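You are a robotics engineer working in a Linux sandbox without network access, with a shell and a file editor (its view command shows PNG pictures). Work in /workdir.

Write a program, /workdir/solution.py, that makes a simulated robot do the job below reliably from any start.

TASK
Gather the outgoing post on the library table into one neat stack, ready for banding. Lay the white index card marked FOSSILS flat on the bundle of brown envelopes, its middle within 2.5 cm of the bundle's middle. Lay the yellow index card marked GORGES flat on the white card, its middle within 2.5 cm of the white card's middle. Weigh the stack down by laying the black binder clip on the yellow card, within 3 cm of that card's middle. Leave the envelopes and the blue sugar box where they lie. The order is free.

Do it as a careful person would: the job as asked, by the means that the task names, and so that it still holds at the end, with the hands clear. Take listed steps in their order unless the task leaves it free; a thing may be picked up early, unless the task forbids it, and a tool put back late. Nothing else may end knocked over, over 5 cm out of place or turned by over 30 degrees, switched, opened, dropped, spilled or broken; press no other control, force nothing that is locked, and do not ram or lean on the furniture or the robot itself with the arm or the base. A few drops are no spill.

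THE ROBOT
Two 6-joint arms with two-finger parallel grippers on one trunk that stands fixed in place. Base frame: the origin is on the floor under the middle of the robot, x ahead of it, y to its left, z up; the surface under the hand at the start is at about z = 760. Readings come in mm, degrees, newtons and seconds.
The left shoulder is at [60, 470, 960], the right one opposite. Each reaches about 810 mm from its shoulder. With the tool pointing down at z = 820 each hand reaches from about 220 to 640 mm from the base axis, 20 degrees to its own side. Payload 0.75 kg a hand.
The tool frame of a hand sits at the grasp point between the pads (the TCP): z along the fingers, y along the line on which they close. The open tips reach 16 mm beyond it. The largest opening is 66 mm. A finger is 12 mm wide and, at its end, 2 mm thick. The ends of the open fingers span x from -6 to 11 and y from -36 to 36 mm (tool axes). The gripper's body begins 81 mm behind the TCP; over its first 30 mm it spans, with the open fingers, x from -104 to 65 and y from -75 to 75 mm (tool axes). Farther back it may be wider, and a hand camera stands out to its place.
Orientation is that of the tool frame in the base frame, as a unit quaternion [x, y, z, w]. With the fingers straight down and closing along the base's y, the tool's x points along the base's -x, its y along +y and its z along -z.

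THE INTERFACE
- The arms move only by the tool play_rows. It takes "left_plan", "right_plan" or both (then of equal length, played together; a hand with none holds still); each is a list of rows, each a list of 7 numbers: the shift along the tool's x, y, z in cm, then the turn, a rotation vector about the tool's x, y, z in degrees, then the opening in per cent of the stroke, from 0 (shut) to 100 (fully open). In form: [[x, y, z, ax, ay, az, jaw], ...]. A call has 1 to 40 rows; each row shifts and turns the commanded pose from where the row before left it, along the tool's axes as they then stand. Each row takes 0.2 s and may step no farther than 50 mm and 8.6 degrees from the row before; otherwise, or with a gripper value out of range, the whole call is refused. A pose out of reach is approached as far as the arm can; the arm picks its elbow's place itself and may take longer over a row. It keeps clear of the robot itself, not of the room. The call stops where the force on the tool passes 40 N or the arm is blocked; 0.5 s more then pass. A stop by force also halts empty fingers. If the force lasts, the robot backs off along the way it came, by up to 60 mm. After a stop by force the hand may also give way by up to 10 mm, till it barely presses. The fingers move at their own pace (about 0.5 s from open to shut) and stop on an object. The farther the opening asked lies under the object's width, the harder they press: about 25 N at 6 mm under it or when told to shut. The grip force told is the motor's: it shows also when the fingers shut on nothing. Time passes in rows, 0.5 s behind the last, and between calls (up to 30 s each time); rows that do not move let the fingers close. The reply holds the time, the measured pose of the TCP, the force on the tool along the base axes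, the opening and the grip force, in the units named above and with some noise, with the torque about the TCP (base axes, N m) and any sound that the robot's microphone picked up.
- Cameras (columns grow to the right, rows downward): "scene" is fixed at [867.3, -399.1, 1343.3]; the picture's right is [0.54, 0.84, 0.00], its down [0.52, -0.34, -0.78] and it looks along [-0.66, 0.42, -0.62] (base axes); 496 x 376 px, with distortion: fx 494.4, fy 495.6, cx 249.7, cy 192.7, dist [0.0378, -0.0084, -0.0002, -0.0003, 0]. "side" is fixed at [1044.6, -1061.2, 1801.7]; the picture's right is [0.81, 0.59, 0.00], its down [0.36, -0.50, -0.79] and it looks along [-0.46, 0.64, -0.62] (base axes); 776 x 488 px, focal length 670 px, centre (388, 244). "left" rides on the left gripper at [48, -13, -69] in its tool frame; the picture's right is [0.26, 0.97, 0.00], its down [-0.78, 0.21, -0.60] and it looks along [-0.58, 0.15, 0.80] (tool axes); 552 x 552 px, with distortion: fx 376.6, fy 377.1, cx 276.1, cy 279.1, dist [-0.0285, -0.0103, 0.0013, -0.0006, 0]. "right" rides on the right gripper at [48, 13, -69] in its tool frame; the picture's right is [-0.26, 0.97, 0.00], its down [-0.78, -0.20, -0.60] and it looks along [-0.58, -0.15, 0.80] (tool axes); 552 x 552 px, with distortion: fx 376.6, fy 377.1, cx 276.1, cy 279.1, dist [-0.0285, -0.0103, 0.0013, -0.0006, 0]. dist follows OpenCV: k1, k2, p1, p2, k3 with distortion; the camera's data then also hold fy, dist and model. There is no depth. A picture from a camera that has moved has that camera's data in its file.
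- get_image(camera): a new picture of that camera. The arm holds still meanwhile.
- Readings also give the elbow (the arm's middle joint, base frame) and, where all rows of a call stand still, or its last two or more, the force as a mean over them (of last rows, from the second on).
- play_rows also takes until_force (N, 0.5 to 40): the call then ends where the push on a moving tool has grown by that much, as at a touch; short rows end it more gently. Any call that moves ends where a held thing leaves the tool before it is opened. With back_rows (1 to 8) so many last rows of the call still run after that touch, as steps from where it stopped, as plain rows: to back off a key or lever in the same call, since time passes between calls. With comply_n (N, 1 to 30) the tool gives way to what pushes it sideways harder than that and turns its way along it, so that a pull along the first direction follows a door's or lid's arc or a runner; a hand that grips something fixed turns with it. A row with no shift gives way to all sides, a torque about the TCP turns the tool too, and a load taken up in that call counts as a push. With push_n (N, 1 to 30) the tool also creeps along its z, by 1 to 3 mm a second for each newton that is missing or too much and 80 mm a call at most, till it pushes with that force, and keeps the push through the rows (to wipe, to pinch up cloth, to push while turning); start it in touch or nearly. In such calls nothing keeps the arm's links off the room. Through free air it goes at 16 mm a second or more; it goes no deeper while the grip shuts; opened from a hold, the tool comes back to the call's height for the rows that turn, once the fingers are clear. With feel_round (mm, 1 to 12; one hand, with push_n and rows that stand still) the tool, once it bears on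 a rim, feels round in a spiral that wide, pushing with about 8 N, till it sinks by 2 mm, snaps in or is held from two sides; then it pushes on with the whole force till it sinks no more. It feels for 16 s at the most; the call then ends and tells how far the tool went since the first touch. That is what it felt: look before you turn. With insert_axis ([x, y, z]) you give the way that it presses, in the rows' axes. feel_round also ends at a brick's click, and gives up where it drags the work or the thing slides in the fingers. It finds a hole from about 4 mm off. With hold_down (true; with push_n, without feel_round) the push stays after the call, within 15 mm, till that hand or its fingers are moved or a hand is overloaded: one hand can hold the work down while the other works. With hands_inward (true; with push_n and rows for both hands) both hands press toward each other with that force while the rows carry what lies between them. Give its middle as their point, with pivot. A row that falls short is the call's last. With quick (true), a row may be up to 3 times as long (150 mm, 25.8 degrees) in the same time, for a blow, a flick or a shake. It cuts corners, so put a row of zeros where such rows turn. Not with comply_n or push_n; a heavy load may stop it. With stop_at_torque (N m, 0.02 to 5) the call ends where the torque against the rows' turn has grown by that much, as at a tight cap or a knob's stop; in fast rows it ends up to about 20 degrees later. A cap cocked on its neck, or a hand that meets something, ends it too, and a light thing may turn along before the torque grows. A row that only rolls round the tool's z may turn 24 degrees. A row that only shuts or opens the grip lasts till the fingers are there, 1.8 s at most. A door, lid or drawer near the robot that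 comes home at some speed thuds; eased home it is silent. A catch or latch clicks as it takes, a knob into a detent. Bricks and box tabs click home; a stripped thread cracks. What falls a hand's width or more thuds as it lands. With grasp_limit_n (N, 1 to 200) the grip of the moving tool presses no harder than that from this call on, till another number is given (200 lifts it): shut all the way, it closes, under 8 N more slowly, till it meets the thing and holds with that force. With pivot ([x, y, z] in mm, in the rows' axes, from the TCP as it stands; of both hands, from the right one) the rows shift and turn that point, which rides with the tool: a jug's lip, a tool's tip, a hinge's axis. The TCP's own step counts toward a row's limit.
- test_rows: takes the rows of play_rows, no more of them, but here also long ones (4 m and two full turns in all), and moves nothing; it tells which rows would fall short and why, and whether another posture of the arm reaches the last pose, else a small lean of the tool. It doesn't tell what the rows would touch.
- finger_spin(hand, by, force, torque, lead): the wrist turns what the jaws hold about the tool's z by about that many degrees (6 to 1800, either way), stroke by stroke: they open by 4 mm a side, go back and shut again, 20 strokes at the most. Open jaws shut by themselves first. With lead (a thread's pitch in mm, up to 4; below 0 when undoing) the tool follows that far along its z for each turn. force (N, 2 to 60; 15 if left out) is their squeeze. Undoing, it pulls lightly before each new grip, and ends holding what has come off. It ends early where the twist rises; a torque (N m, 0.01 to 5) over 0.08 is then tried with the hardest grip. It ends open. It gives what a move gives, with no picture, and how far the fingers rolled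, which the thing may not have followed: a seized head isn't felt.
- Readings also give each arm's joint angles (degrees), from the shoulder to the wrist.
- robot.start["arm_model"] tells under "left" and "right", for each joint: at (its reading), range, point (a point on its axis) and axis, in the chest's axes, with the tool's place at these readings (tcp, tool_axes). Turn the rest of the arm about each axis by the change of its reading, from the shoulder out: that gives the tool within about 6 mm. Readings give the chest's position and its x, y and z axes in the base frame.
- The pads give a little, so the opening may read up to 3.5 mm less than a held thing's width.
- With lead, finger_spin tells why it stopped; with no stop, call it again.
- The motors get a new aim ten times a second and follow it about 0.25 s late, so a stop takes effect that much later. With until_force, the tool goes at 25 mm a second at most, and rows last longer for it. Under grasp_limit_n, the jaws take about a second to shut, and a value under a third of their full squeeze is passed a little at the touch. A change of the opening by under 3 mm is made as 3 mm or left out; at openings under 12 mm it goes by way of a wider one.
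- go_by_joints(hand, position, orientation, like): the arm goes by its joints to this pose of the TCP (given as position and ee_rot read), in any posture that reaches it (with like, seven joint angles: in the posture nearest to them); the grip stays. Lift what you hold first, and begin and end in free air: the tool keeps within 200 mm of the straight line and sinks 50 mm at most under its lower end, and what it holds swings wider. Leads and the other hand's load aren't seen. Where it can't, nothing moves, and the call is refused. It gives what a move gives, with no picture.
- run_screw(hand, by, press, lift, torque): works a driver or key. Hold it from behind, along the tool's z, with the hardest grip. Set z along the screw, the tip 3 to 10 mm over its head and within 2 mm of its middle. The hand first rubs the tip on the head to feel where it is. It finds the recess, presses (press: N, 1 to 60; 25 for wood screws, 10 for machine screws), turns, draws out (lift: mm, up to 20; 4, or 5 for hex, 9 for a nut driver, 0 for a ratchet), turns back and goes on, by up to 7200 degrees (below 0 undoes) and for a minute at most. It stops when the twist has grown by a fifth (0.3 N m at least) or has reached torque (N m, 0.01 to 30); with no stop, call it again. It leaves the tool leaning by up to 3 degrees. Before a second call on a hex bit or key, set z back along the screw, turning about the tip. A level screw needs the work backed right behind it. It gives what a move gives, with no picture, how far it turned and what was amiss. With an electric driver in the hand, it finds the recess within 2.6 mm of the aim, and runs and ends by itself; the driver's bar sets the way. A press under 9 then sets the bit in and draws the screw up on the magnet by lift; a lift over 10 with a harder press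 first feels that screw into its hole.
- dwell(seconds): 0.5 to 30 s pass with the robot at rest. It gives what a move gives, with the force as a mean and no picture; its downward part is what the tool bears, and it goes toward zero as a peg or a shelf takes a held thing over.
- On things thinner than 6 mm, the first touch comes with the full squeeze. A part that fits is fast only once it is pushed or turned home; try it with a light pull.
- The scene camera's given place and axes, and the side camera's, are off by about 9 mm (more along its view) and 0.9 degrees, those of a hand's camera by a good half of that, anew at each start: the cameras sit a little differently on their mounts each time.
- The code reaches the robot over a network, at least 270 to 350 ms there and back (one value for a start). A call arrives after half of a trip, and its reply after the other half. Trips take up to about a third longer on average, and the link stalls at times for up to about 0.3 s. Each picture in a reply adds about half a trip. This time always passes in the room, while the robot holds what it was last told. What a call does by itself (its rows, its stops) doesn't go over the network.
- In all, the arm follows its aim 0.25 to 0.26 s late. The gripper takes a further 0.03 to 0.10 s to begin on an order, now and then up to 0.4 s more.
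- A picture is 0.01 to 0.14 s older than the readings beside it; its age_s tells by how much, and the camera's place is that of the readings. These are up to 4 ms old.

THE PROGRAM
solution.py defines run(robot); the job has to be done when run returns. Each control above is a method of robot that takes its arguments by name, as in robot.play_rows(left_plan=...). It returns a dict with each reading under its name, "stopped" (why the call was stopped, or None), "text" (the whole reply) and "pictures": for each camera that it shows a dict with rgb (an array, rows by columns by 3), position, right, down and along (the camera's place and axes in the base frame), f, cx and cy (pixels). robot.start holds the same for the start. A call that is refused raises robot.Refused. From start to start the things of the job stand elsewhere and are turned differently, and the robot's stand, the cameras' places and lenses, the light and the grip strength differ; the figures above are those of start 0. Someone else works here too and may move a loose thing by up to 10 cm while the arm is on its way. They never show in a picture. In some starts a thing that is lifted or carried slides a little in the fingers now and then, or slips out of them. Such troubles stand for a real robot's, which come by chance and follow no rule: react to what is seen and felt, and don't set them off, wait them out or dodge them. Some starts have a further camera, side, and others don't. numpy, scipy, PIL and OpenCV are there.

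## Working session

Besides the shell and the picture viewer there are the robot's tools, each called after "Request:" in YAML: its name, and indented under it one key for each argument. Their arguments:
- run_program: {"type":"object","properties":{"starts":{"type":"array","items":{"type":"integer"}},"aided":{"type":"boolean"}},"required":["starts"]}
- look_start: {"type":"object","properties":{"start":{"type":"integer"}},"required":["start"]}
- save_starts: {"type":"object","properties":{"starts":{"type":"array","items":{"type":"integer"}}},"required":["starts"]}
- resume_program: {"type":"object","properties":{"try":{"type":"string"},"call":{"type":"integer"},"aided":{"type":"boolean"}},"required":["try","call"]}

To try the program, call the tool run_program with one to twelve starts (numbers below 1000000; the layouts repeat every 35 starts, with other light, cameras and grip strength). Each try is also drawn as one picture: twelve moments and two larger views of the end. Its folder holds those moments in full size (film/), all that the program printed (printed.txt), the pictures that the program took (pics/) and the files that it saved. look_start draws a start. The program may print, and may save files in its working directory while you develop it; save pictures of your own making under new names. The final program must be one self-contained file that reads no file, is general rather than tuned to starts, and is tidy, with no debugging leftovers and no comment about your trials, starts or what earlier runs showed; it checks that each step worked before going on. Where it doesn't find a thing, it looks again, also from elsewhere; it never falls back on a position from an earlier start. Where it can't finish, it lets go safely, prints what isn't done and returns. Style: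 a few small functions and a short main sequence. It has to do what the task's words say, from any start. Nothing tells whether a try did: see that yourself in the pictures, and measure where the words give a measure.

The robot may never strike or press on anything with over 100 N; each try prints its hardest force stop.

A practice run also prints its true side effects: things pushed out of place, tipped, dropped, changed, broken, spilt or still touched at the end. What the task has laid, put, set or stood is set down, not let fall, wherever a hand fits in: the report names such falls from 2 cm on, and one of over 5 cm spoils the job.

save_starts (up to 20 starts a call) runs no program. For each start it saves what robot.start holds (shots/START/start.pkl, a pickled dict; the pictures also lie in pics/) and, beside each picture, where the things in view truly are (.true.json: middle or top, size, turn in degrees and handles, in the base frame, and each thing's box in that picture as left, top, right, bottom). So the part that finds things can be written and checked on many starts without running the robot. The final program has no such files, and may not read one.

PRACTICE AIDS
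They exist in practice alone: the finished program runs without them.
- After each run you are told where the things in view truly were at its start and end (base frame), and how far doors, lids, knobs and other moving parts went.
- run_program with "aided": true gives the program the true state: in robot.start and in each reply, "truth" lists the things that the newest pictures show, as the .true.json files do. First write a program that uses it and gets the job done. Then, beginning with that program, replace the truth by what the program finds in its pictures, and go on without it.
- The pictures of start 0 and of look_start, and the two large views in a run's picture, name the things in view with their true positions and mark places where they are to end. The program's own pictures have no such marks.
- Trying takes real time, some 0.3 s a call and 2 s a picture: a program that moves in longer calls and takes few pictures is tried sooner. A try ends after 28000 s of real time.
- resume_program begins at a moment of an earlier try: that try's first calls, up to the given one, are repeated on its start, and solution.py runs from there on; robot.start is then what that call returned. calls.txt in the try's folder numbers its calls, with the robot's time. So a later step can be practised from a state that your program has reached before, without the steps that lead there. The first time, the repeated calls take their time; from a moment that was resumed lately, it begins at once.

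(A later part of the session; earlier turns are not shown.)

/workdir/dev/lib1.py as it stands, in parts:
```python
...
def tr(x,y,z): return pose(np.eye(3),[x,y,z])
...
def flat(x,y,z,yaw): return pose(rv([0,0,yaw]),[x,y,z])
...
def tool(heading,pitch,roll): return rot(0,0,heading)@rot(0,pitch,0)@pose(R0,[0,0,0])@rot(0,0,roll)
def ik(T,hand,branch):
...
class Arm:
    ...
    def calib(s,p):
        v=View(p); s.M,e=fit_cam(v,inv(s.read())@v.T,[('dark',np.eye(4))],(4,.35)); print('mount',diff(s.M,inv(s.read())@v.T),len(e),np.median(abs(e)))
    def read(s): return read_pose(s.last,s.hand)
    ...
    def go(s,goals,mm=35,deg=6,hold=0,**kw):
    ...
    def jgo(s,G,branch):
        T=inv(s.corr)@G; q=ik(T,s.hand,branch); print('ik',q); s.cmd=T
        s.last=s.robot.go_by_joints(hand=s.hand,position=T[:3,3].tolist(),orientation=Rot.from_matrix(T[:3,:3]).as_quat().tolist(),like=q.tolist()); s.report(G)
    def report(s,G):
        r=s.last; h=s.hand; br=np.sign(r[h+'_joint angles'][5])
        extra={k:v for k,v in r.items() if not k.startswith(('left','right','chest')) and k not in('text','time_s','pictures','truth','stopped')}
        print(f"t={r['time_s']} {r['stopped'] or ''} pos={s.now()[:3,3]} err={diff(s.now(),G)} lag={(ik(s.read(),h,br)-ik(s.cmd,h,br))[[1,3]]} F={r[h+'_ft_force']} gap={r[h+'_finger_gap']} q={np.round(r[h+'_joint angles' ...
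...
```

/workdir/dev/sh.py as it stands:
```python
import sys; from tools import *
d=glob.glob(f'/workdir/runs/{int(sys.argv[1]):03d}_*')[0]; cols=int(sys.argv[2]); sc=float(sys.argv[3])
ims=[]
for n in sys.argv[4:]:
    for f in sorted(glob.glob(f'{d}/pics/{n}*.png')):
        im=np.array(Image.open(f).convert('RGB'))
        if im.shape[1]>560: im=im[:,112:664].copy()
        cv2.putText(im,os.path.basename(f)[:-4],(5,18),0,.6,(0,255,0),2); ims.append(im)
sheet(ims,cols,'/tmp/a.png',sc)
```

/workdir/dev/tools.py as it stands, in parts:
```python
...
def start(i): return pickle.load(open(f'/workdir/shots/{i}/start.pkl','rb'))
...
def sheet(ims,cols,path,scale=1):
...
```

View /tmp/a.png

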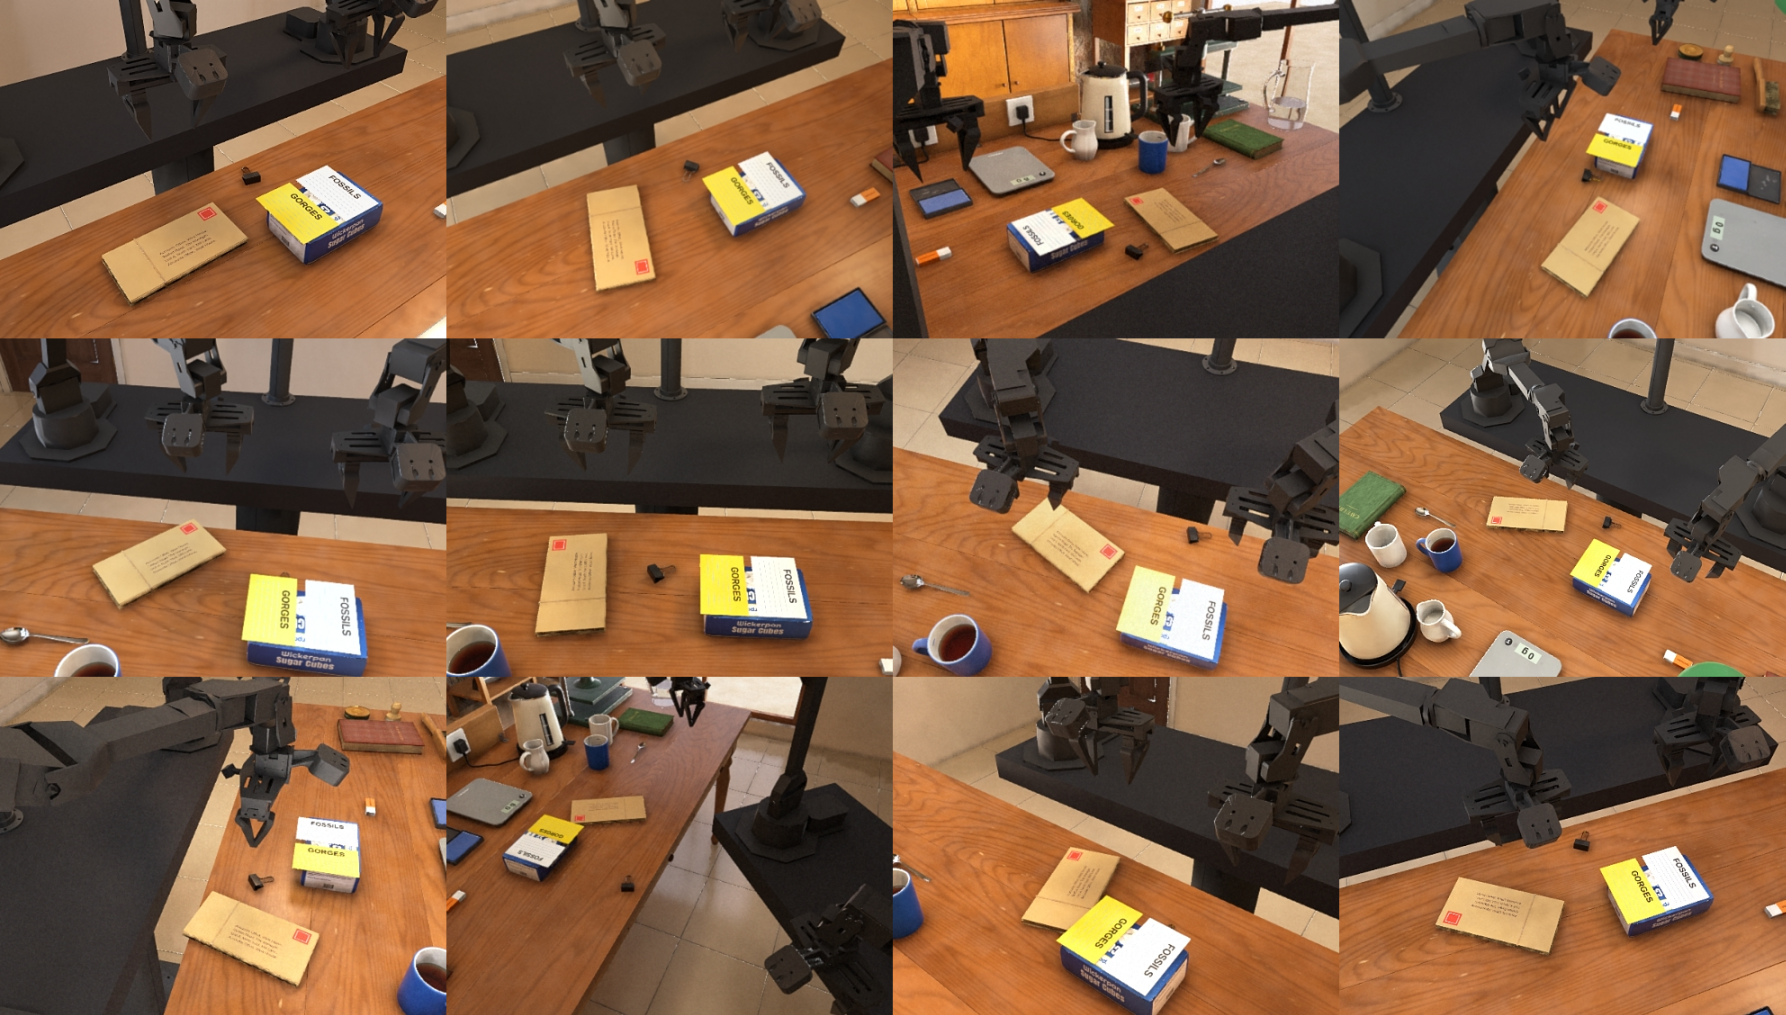

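```bash
cd /workdir/dev; cat > t11.py <<'E'
from tools import *
import collections
D=collections.defaultdict(list)
for i in range(35):
    if i==9: continue
    T={}
    for f in glob.glob(f'/workdir/shots/{i}/pics/*.true.json'):
        for th in json.load(open(f))['things']: T[(th['name'],tuple(th['centre']))]=th
    for t in T.values():
        if 'foot_top_z' in t: D[t['name']].append(t['centre'][:2]+[t['foot_top_z'][1]]+t['size'][:2])
for k,v in D.items():
    v=np.array(v); print(k,len(v),v.min(0),v.max(0))
E
python3 t11.py; cat ../runs/005_start5/calls.txt | head -30; cat e5.py
```

```text
index card 68 [364. -82. 817. 127.  76.] [478. 212. 817. 127.  76.]
bundle of envelopes 34 [ 317. -225.  774.  224.  114.] [498. -95. 774. 224. 114.]
binder clip 34 [235. -51. 777.  32.  53.] [388. 166. 777.  32.  53.]
sugar box 34 [377. -27. 814. 170. 112.] [491. 177. 814. 170. 112.]
eraser 34 [474. 193. 772.  62.  22.] [588. 397. 772.  62.  22.]
mug 29 [ 590. -460.  855.  116.   78.] [ 690. -160.  855.  116.   78.]
teaspoon 17 [ 490. -520.  774.  140.   29.] [ 540. -270.  774.  140.   29.]
ink pad 9 [750.  80. 776. 110. 144.] [800. 280. 776. 110. 144.]
book 11 [570. 460. 790.  30. 165.] [620. 660. 790.  30. 165.]
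wax tin 1 [510. 720. 780.  84.  84.] [510. 720. 780.  84.  84.]
milk jug 7 [ 750. -260.  860.  115.   75.] [ 800. -110.  860.  115.   75.]
kitchen scale 1 [780. -10. 778. 170. 220.] [780. -10. 778. 170. 220.]
1 3.3 s go_by_joints
2 4.9 s play_rows
3 6.7 s play_rows
4 8.3 s play_rows
5 9.9 s play_rows
6 11.5 s play_rows
7 13.1 s play_rows
8 14.7 s play_rows
9 16.4 s play_rows
10 18.0 s play_rows
11 19.7 s play_rows
12 21.3 s play_rows
13 22.9 s play_rows
14 24.5 s play_rows
15 26.1 s play_rows
16 27.9 s go_by_joints
17 29.5 s play_rows
18 31.1 s play_rows
19 32.7 s play_rows
20 34.3 s play_rows
21 35.9 s play_rows
22 37.5 s play_rows
23 39.1 s play_rows
24 40.7 s play_rows
25 42.3 s play_rows
26 44.0 s play_rows
27 45.6 s play_rows
28 47.5 s play_rows
29 49.1 s play_rows
30 50.9 s play_rows
def run(robot):
    a=Arm(robot,'right'); a.calib(robot.start['pictures']['right']); log=[]
    t=robot.start['truth']; f=lambda x,z:flat(*x['centre'][:2],z,x['yaw'])
    Y,W=[f(x,815.5) for x in sorted([x for x in t if x['name']=='index card'],key=lambda x:x['centre'][1])]
    B=[f(x,774) for x in t if x['name']=='bundle of envelopes'][0]
    O=[('white',W),('yellow',Y),('bundle',B)]; b=tr(*B[:3,3])
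    P=[(b@tr(0,0,190)@tool(h,90,0)@tr(-30,0,0),1) for h in(0,70,130,-50,0)]
    P+=[(b@tr(0,0,120)@tool(40,60,0)@tr(-30,0,0),1)]
    for h,br in[(20,-1),(-20,-1),(-60,-1),(-20,-1),(45,-1),(75,1),(40,1),(100,1)]:
        P+=[(b@tr(0,0,120)@rot(0,0,h-40)@rot(0,33,0)@tool(40,0,90)@tr(-20,0,-90),br)]
    for C in(Y,W):
        for psi in(25,50): P+=[(C@tr(-63,0,z)@rot(0,22,0)@tool(psi,0,90)@tr(0,0,-50),-1) for z in(70,25)]
    P+=[(W@tr(-150,-120,110)@tool(60,60,0),1)]
    for G,br in P:
        q=ik(G,'right',br)
        if q is None or abs(q[4])>172 or abs(q[6])>172 or q[5]<-100: continue
        try: a.jgo(G,br)
        except robot.Refused as e: print(e); continue
        log.append((a.read(),a.cmd,a.last['right_joint angles'],robot.get_image(camera='right')['pictures']['right']))
    pickle.dump((O,a.M,log),open('log.pkl','wb'))
```

```bash
cd /workdir/dev; python3 - <<'E'
from tools import *
ims=[]
for i in [0,2,9,17]:
    s=start(i)
    ims+= [s['pictures']['left']['rgb'],s['pictures']['right']['rgb'],cv2.resize(s['pictures']['side']['rgb'],None,fx=1,fy=1)[:,112:664]]
sheet(ims,6,'/tmp/a.png',0.6)
E
```

```text
(no output)
```

View /tmp/a.png

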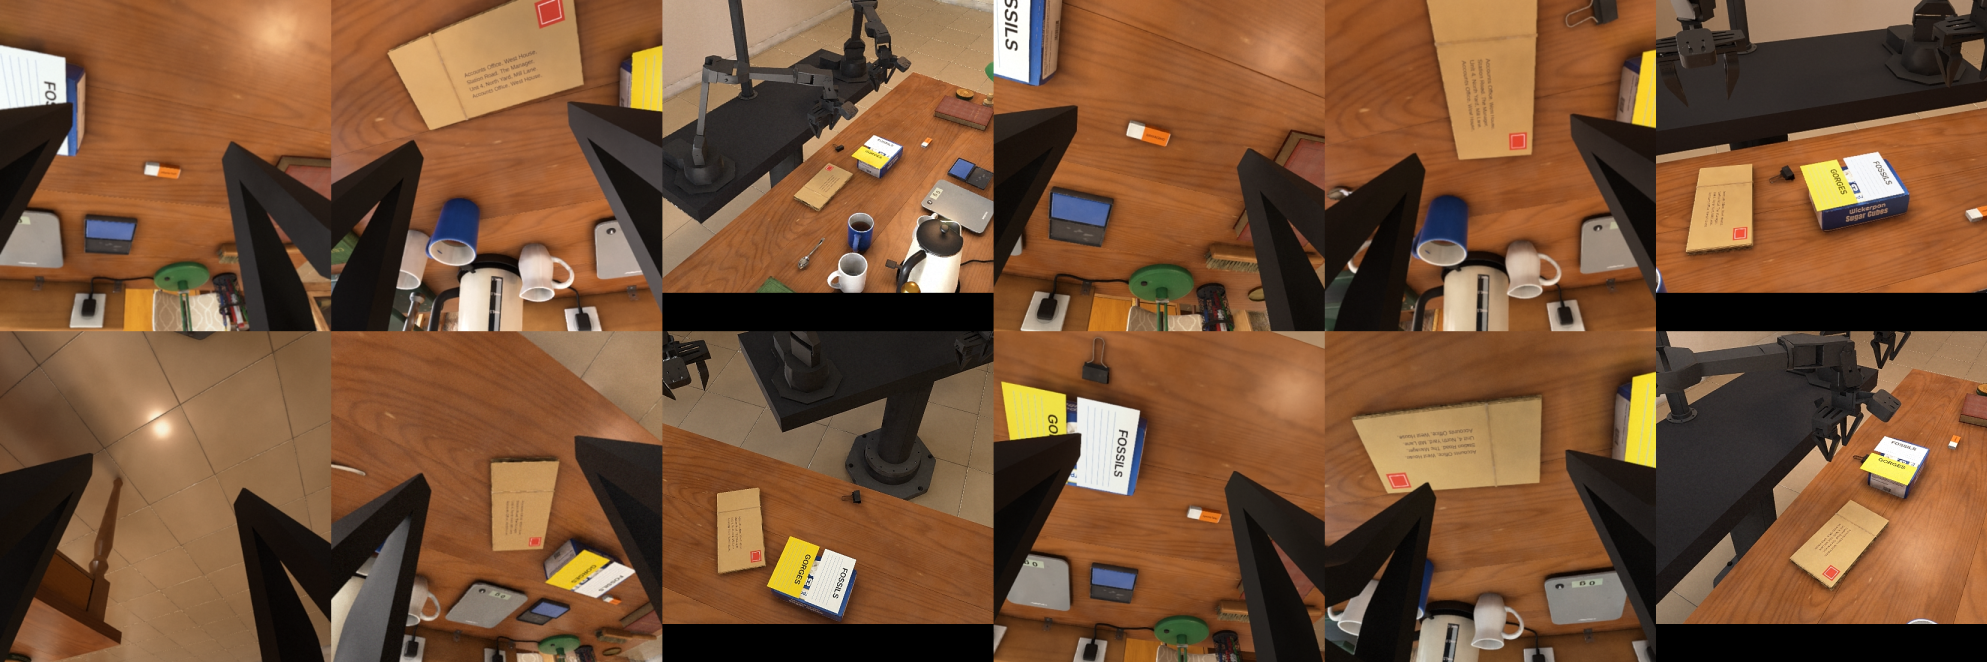

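```bash
cd /workdir/dev; cat > e6.py <<'E'
def run(robot):
    a=Arm(robot,'right'); a.calib(robot.start['pictures']['right']); log=[]
    t=robot.start['truth']; f=lambda x,z:flat(*x['centre'][:2],z,x['yaw'])
    C=[f(x,768) for x in t if x['name']=='binder clip'][0]; b=tr(*C[:3,3]); yaw=np.degrees(np.arctan2(C[1,0],C[0,0]))
    P=[(b@tr(0,0,90)@tool(h+yaw,90,0)@tr(20,0,0),1) for h in(-180,-90,0,90)]
    P+=[(b@tr(0,0,60)@tool(yaw,50,0)@tr(0,0,-20),1),(b@tr(0,0,60)@tool(yaw-90,65,0)@tr(0,0,-20),1),(b@tr(0,0,90)@tool(yaw,110,0)@tr(0,0,0),1)]
    for G,br in P:
        q=ik(G,'right',br)
        if q is None or abs(q[4])>172 or abs(q[6])>172 or q[5]<-100: print('no',q); continue
        try: a.jgo(tr(0,0,50)@G,br); a.go(G)
        except robot.Refused as e: print(e); continue
        log.append((a.read(),a.cmd,a.last['right_joint angles'],robot.get_image(camera='right')['pictures']['right']))
        a.go(tr(0,0,50)@G)
    pickle.dump((C,a.M,log),open('log.pkl','wb'))
E
sed -i 's/    def report(s,G):/    def report(s,G):\n        return/' lib1.py
cat lib1.py e6.py > ../solution.py
```

```text
(no output)
```

Request:
run_program:
  starts: [0]
  aided: true

```text
start 0: the program crashed; ended at 33 s after 24 calls; force stops 0; side effects: none; picture: runs/008_start0/film.png
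truly, at the start (base frame, mm): index card middle [470.0, 71.0, 815.0], turned 0.0 degrees; bundle of envelopes middle [390.0, -209.0, 767.0], turned 92.0 degrees; index card middle [470.0, -19.0, 815.0], turned 0.0 degrees; binder clip middle [294.0, 8.0, 768.0], turned 76.0 degrees; sugar box middle [483.0, 36.0, 787.0], turned -90.0 degrees; eraser middle [580.0, 256.0, 766.0], turned -90.0 degrees; mug middle [640.0, -360.0, 807.0], turned -70.0 degrees; teaspoon middle [540.0, -470.0, 767.0], turned -85.0 degrees; kitchen scale tare button middle [744.0, -65.0, 779.0], slid to -0.0 (shut 0.0, open 2.0)
truly, at the end (base frame, mm): index card middle [470.0, 71.0, 815.0], turned 0.0 degrees; bundle of envelopes middle [390.0, -209.0, 767.0], turned 92.0 degrees; index card middle [470.0, -19.0, 815.0], turned 0.0 degrees; binder clip middle [293.0, -48.0, 768.0], turned 78.0 degrees; sugar box middle [483.0, 36.0, 787.0], turned -90.0 degrees; eraser middle [580.0, 256.0, 766.0], turned -90.0 degrees
truly, parts that move: kitchen scale tare button slides from 0 (shut) to 2 (open) mm: -0 at the start, -0 to -0 on the way, -0 at the end
mount [-1.6  2.1 -1.8 -0.1 -0.1  0.1] 83 0.10901705699319192
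ik [ 64.4  44.4   0.   50.2  -0.   85.4 168.4]
ik [66.  38.2  0.  61.5 -0.  80.3 80. ]
ik [ 63.4  34.6   0.   67.9   0.   77.5 -12.6]
ik [  61.8   40.3    0.    57.8    0.    81.9 -104.2]
ik [ 59.6  18.8   0.  107.6  35.9  18.  -47.2]
ik [ 74.   38.    0.   67.8 -26.   74.8  95. ]
ik None
Traceback (most recent call last):
  File "solution.py", line 152, in run
    try: a.jgo(tr(0,0,50)@G,br); a.go(G)
         ~~~~~^^^^^^^^^^^^^^^^^
  File "solution.py", line 134, in jgo
    s.last=s.robot.go_by_joints(hand=s.hand,position=T[:3,3].tolist(),orientation=Rot.from_matrix(T[:3,:3]).as_quat().tolist(),like=q.tolist()); s.report(G)
                                                                                                                                    ^^^^^^^^
AttributeError: 'NoneType' object has no attribute 'tolist'
```

```bash
cd /workdir/dev; ls ../runs/008_start0/pics; python3 sh.py 8 3 1.1 '0*_right'; cat ../runs/008_start0/calls.txt
```

```text
000_left.json
000_left.png
000_right.json
000_right.png
000_scene.json
000_scene.png
000_side.json
000_side.png
003_right.json
003_right.png
008_right.json
008_right.png
013_right.json
013_right.png
018_right.json
018_right.png
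023_right.json
023_right.png
028_right.json
028_right.png
1 2.5 s go_by_joints
2 3.8 s play_rows
3 4.2 s get_image
4 5.6 s play_rows
5 7.8 s go_by_joints
6 8.9 s play_rows
7 9.4 s get_image
8 10.8 s play_rows
9 13.0 s go_by_joints
10 14.1 s play_rows
11 14.5 s get_image
12 16.0 s play_rows
13 18.2 s go_by_joints
14 19.5 s play_rows
15 19.9 s get_image
16 21.4 s play_rows
17 23.7 s go_by_joints
18 24.8 s play_rows
19 25.1 s get_image
20 26.6 s play_rows
21 29.4 s go_by_joints
22 30.8 s play_rows
23 31.1 s get_image
24 32.6 s play_rows
```

View /tmp/a.png

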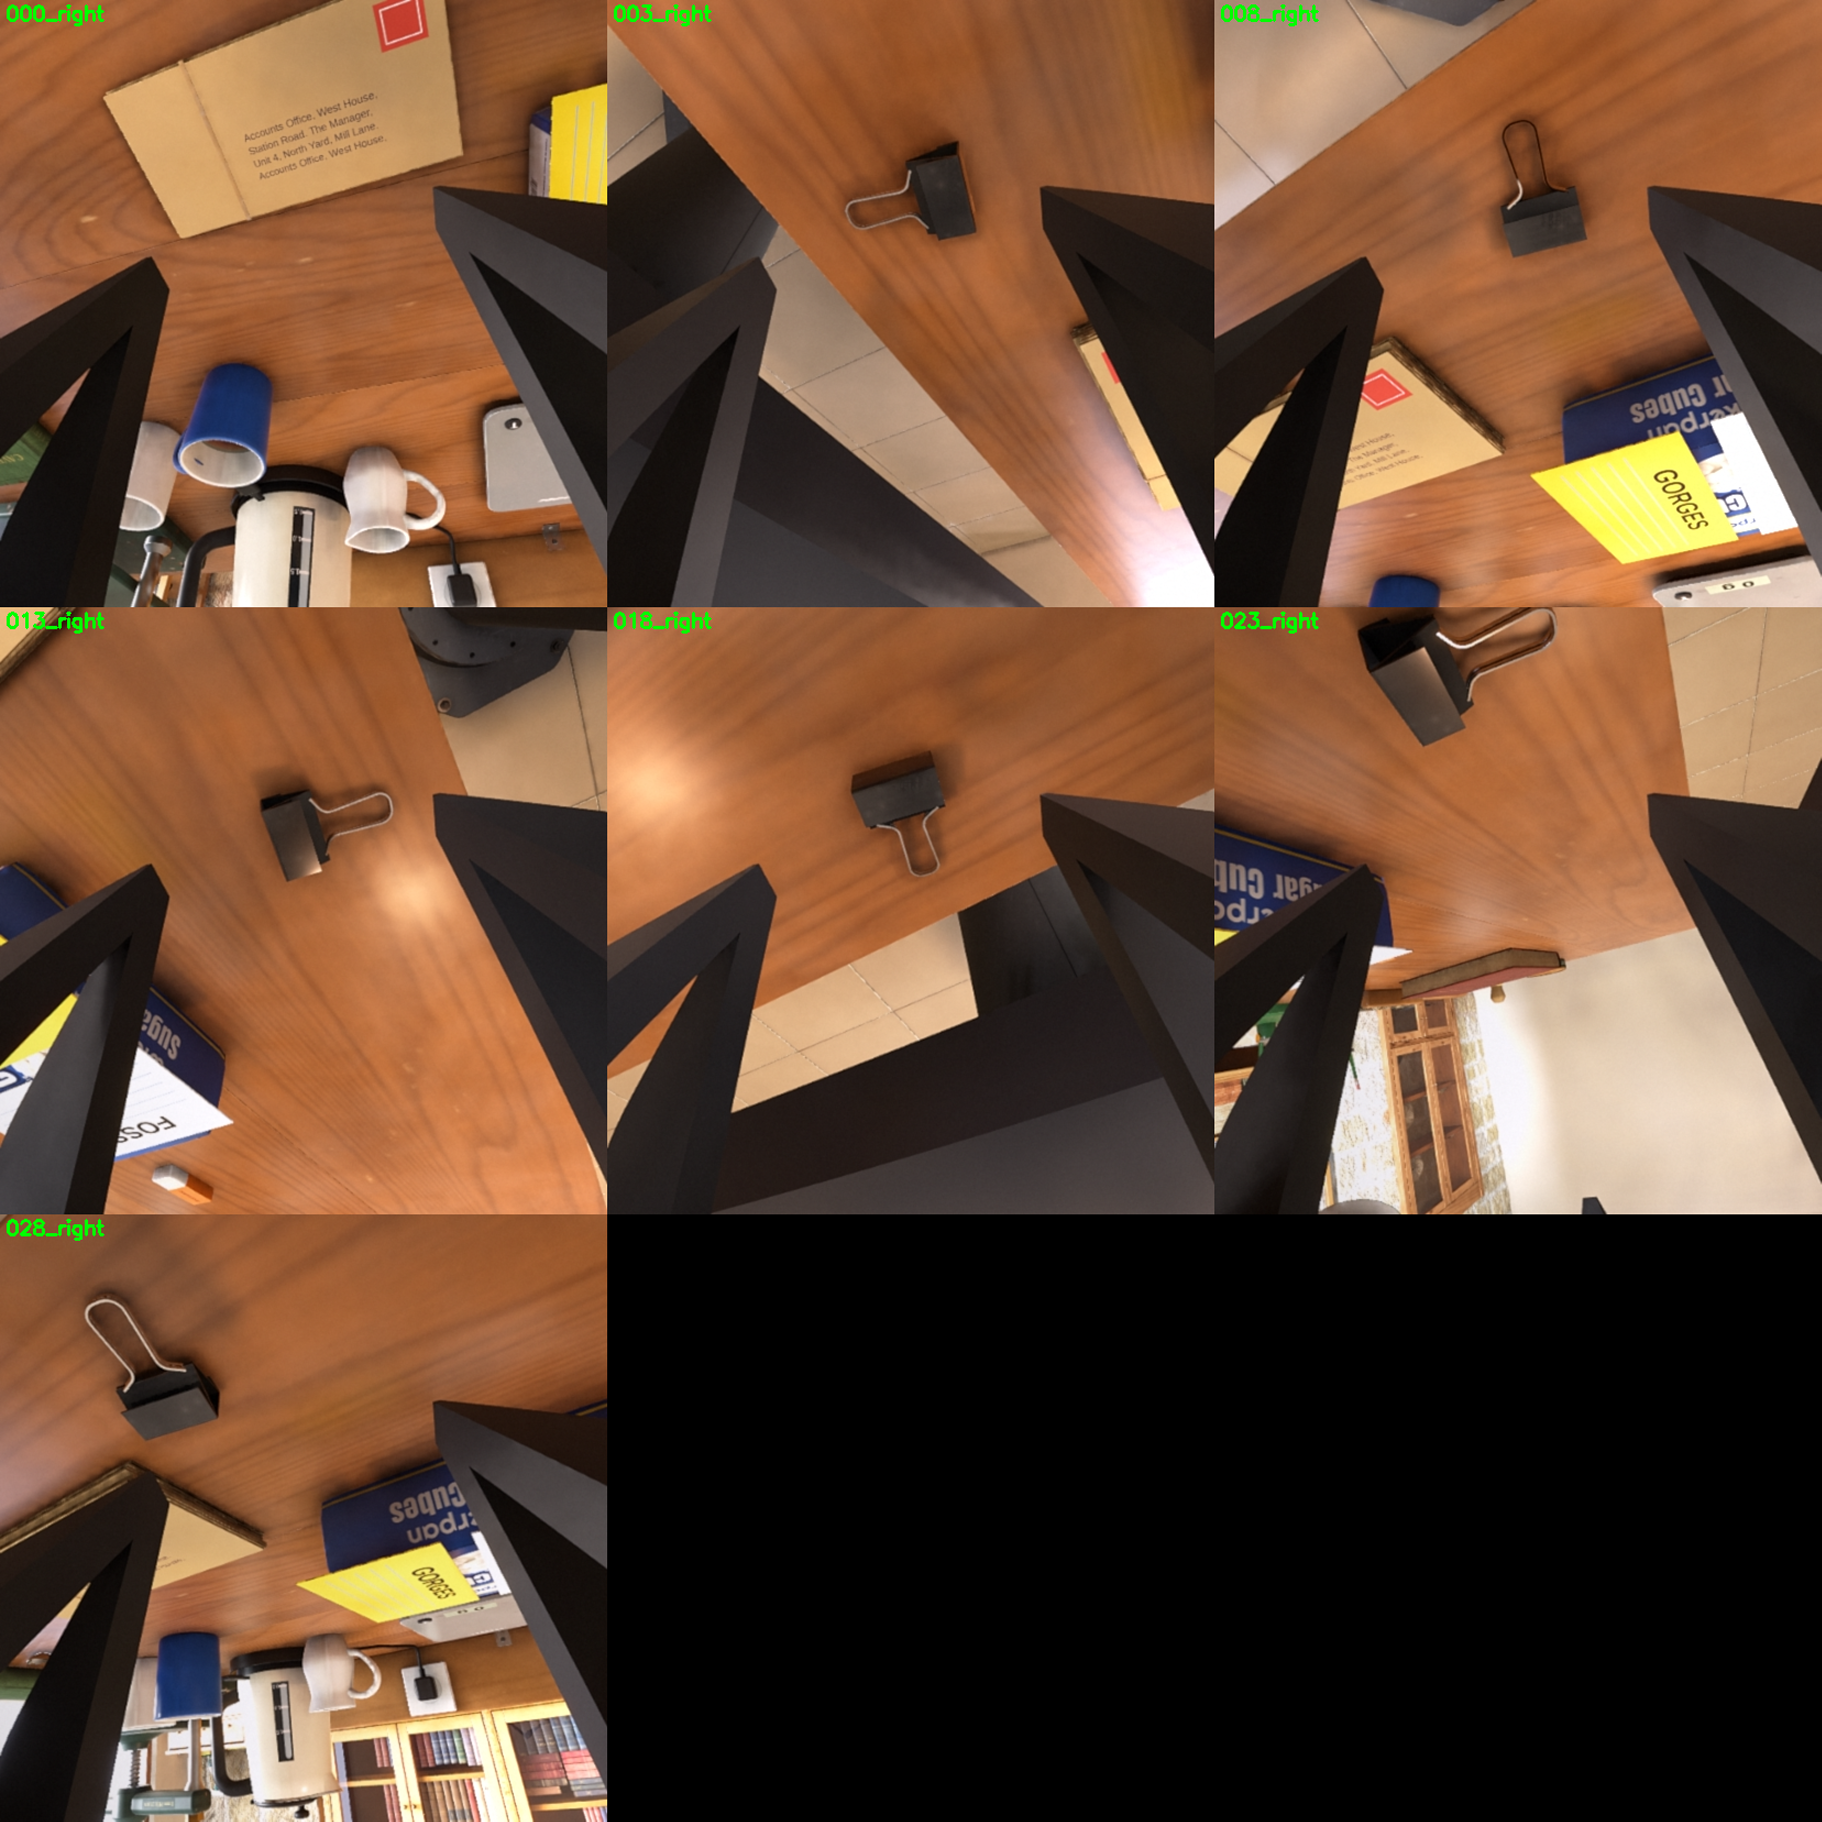

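```bash
cd /workdir/dev; python3 - <<'E'
from tools import *
d='/workdir/runs/008_start0/pics/'
ims=[]
for n,(x,y) in {'003':(295,175),'008':(300,185),'013':(275,200),'018':(265,185),'023':(200,70),'028':(145,150)}.items():
    im=np.array(Image.open(d+n+'_right.png').convert('RGB'))
    c=im[max(0,y-70):y+70,x-70:x+70].astype(float)
    c=(255*(c/255)**0.55).astype(np.uint8)
    ims.append(cv2.resize(c,None,fx=3.5,fy=3.5,interpolation=cv2.INTER_CUBIC))
sheet(ims,3,'/tmp/a.png',1)
E
```

```text
(no output)
```

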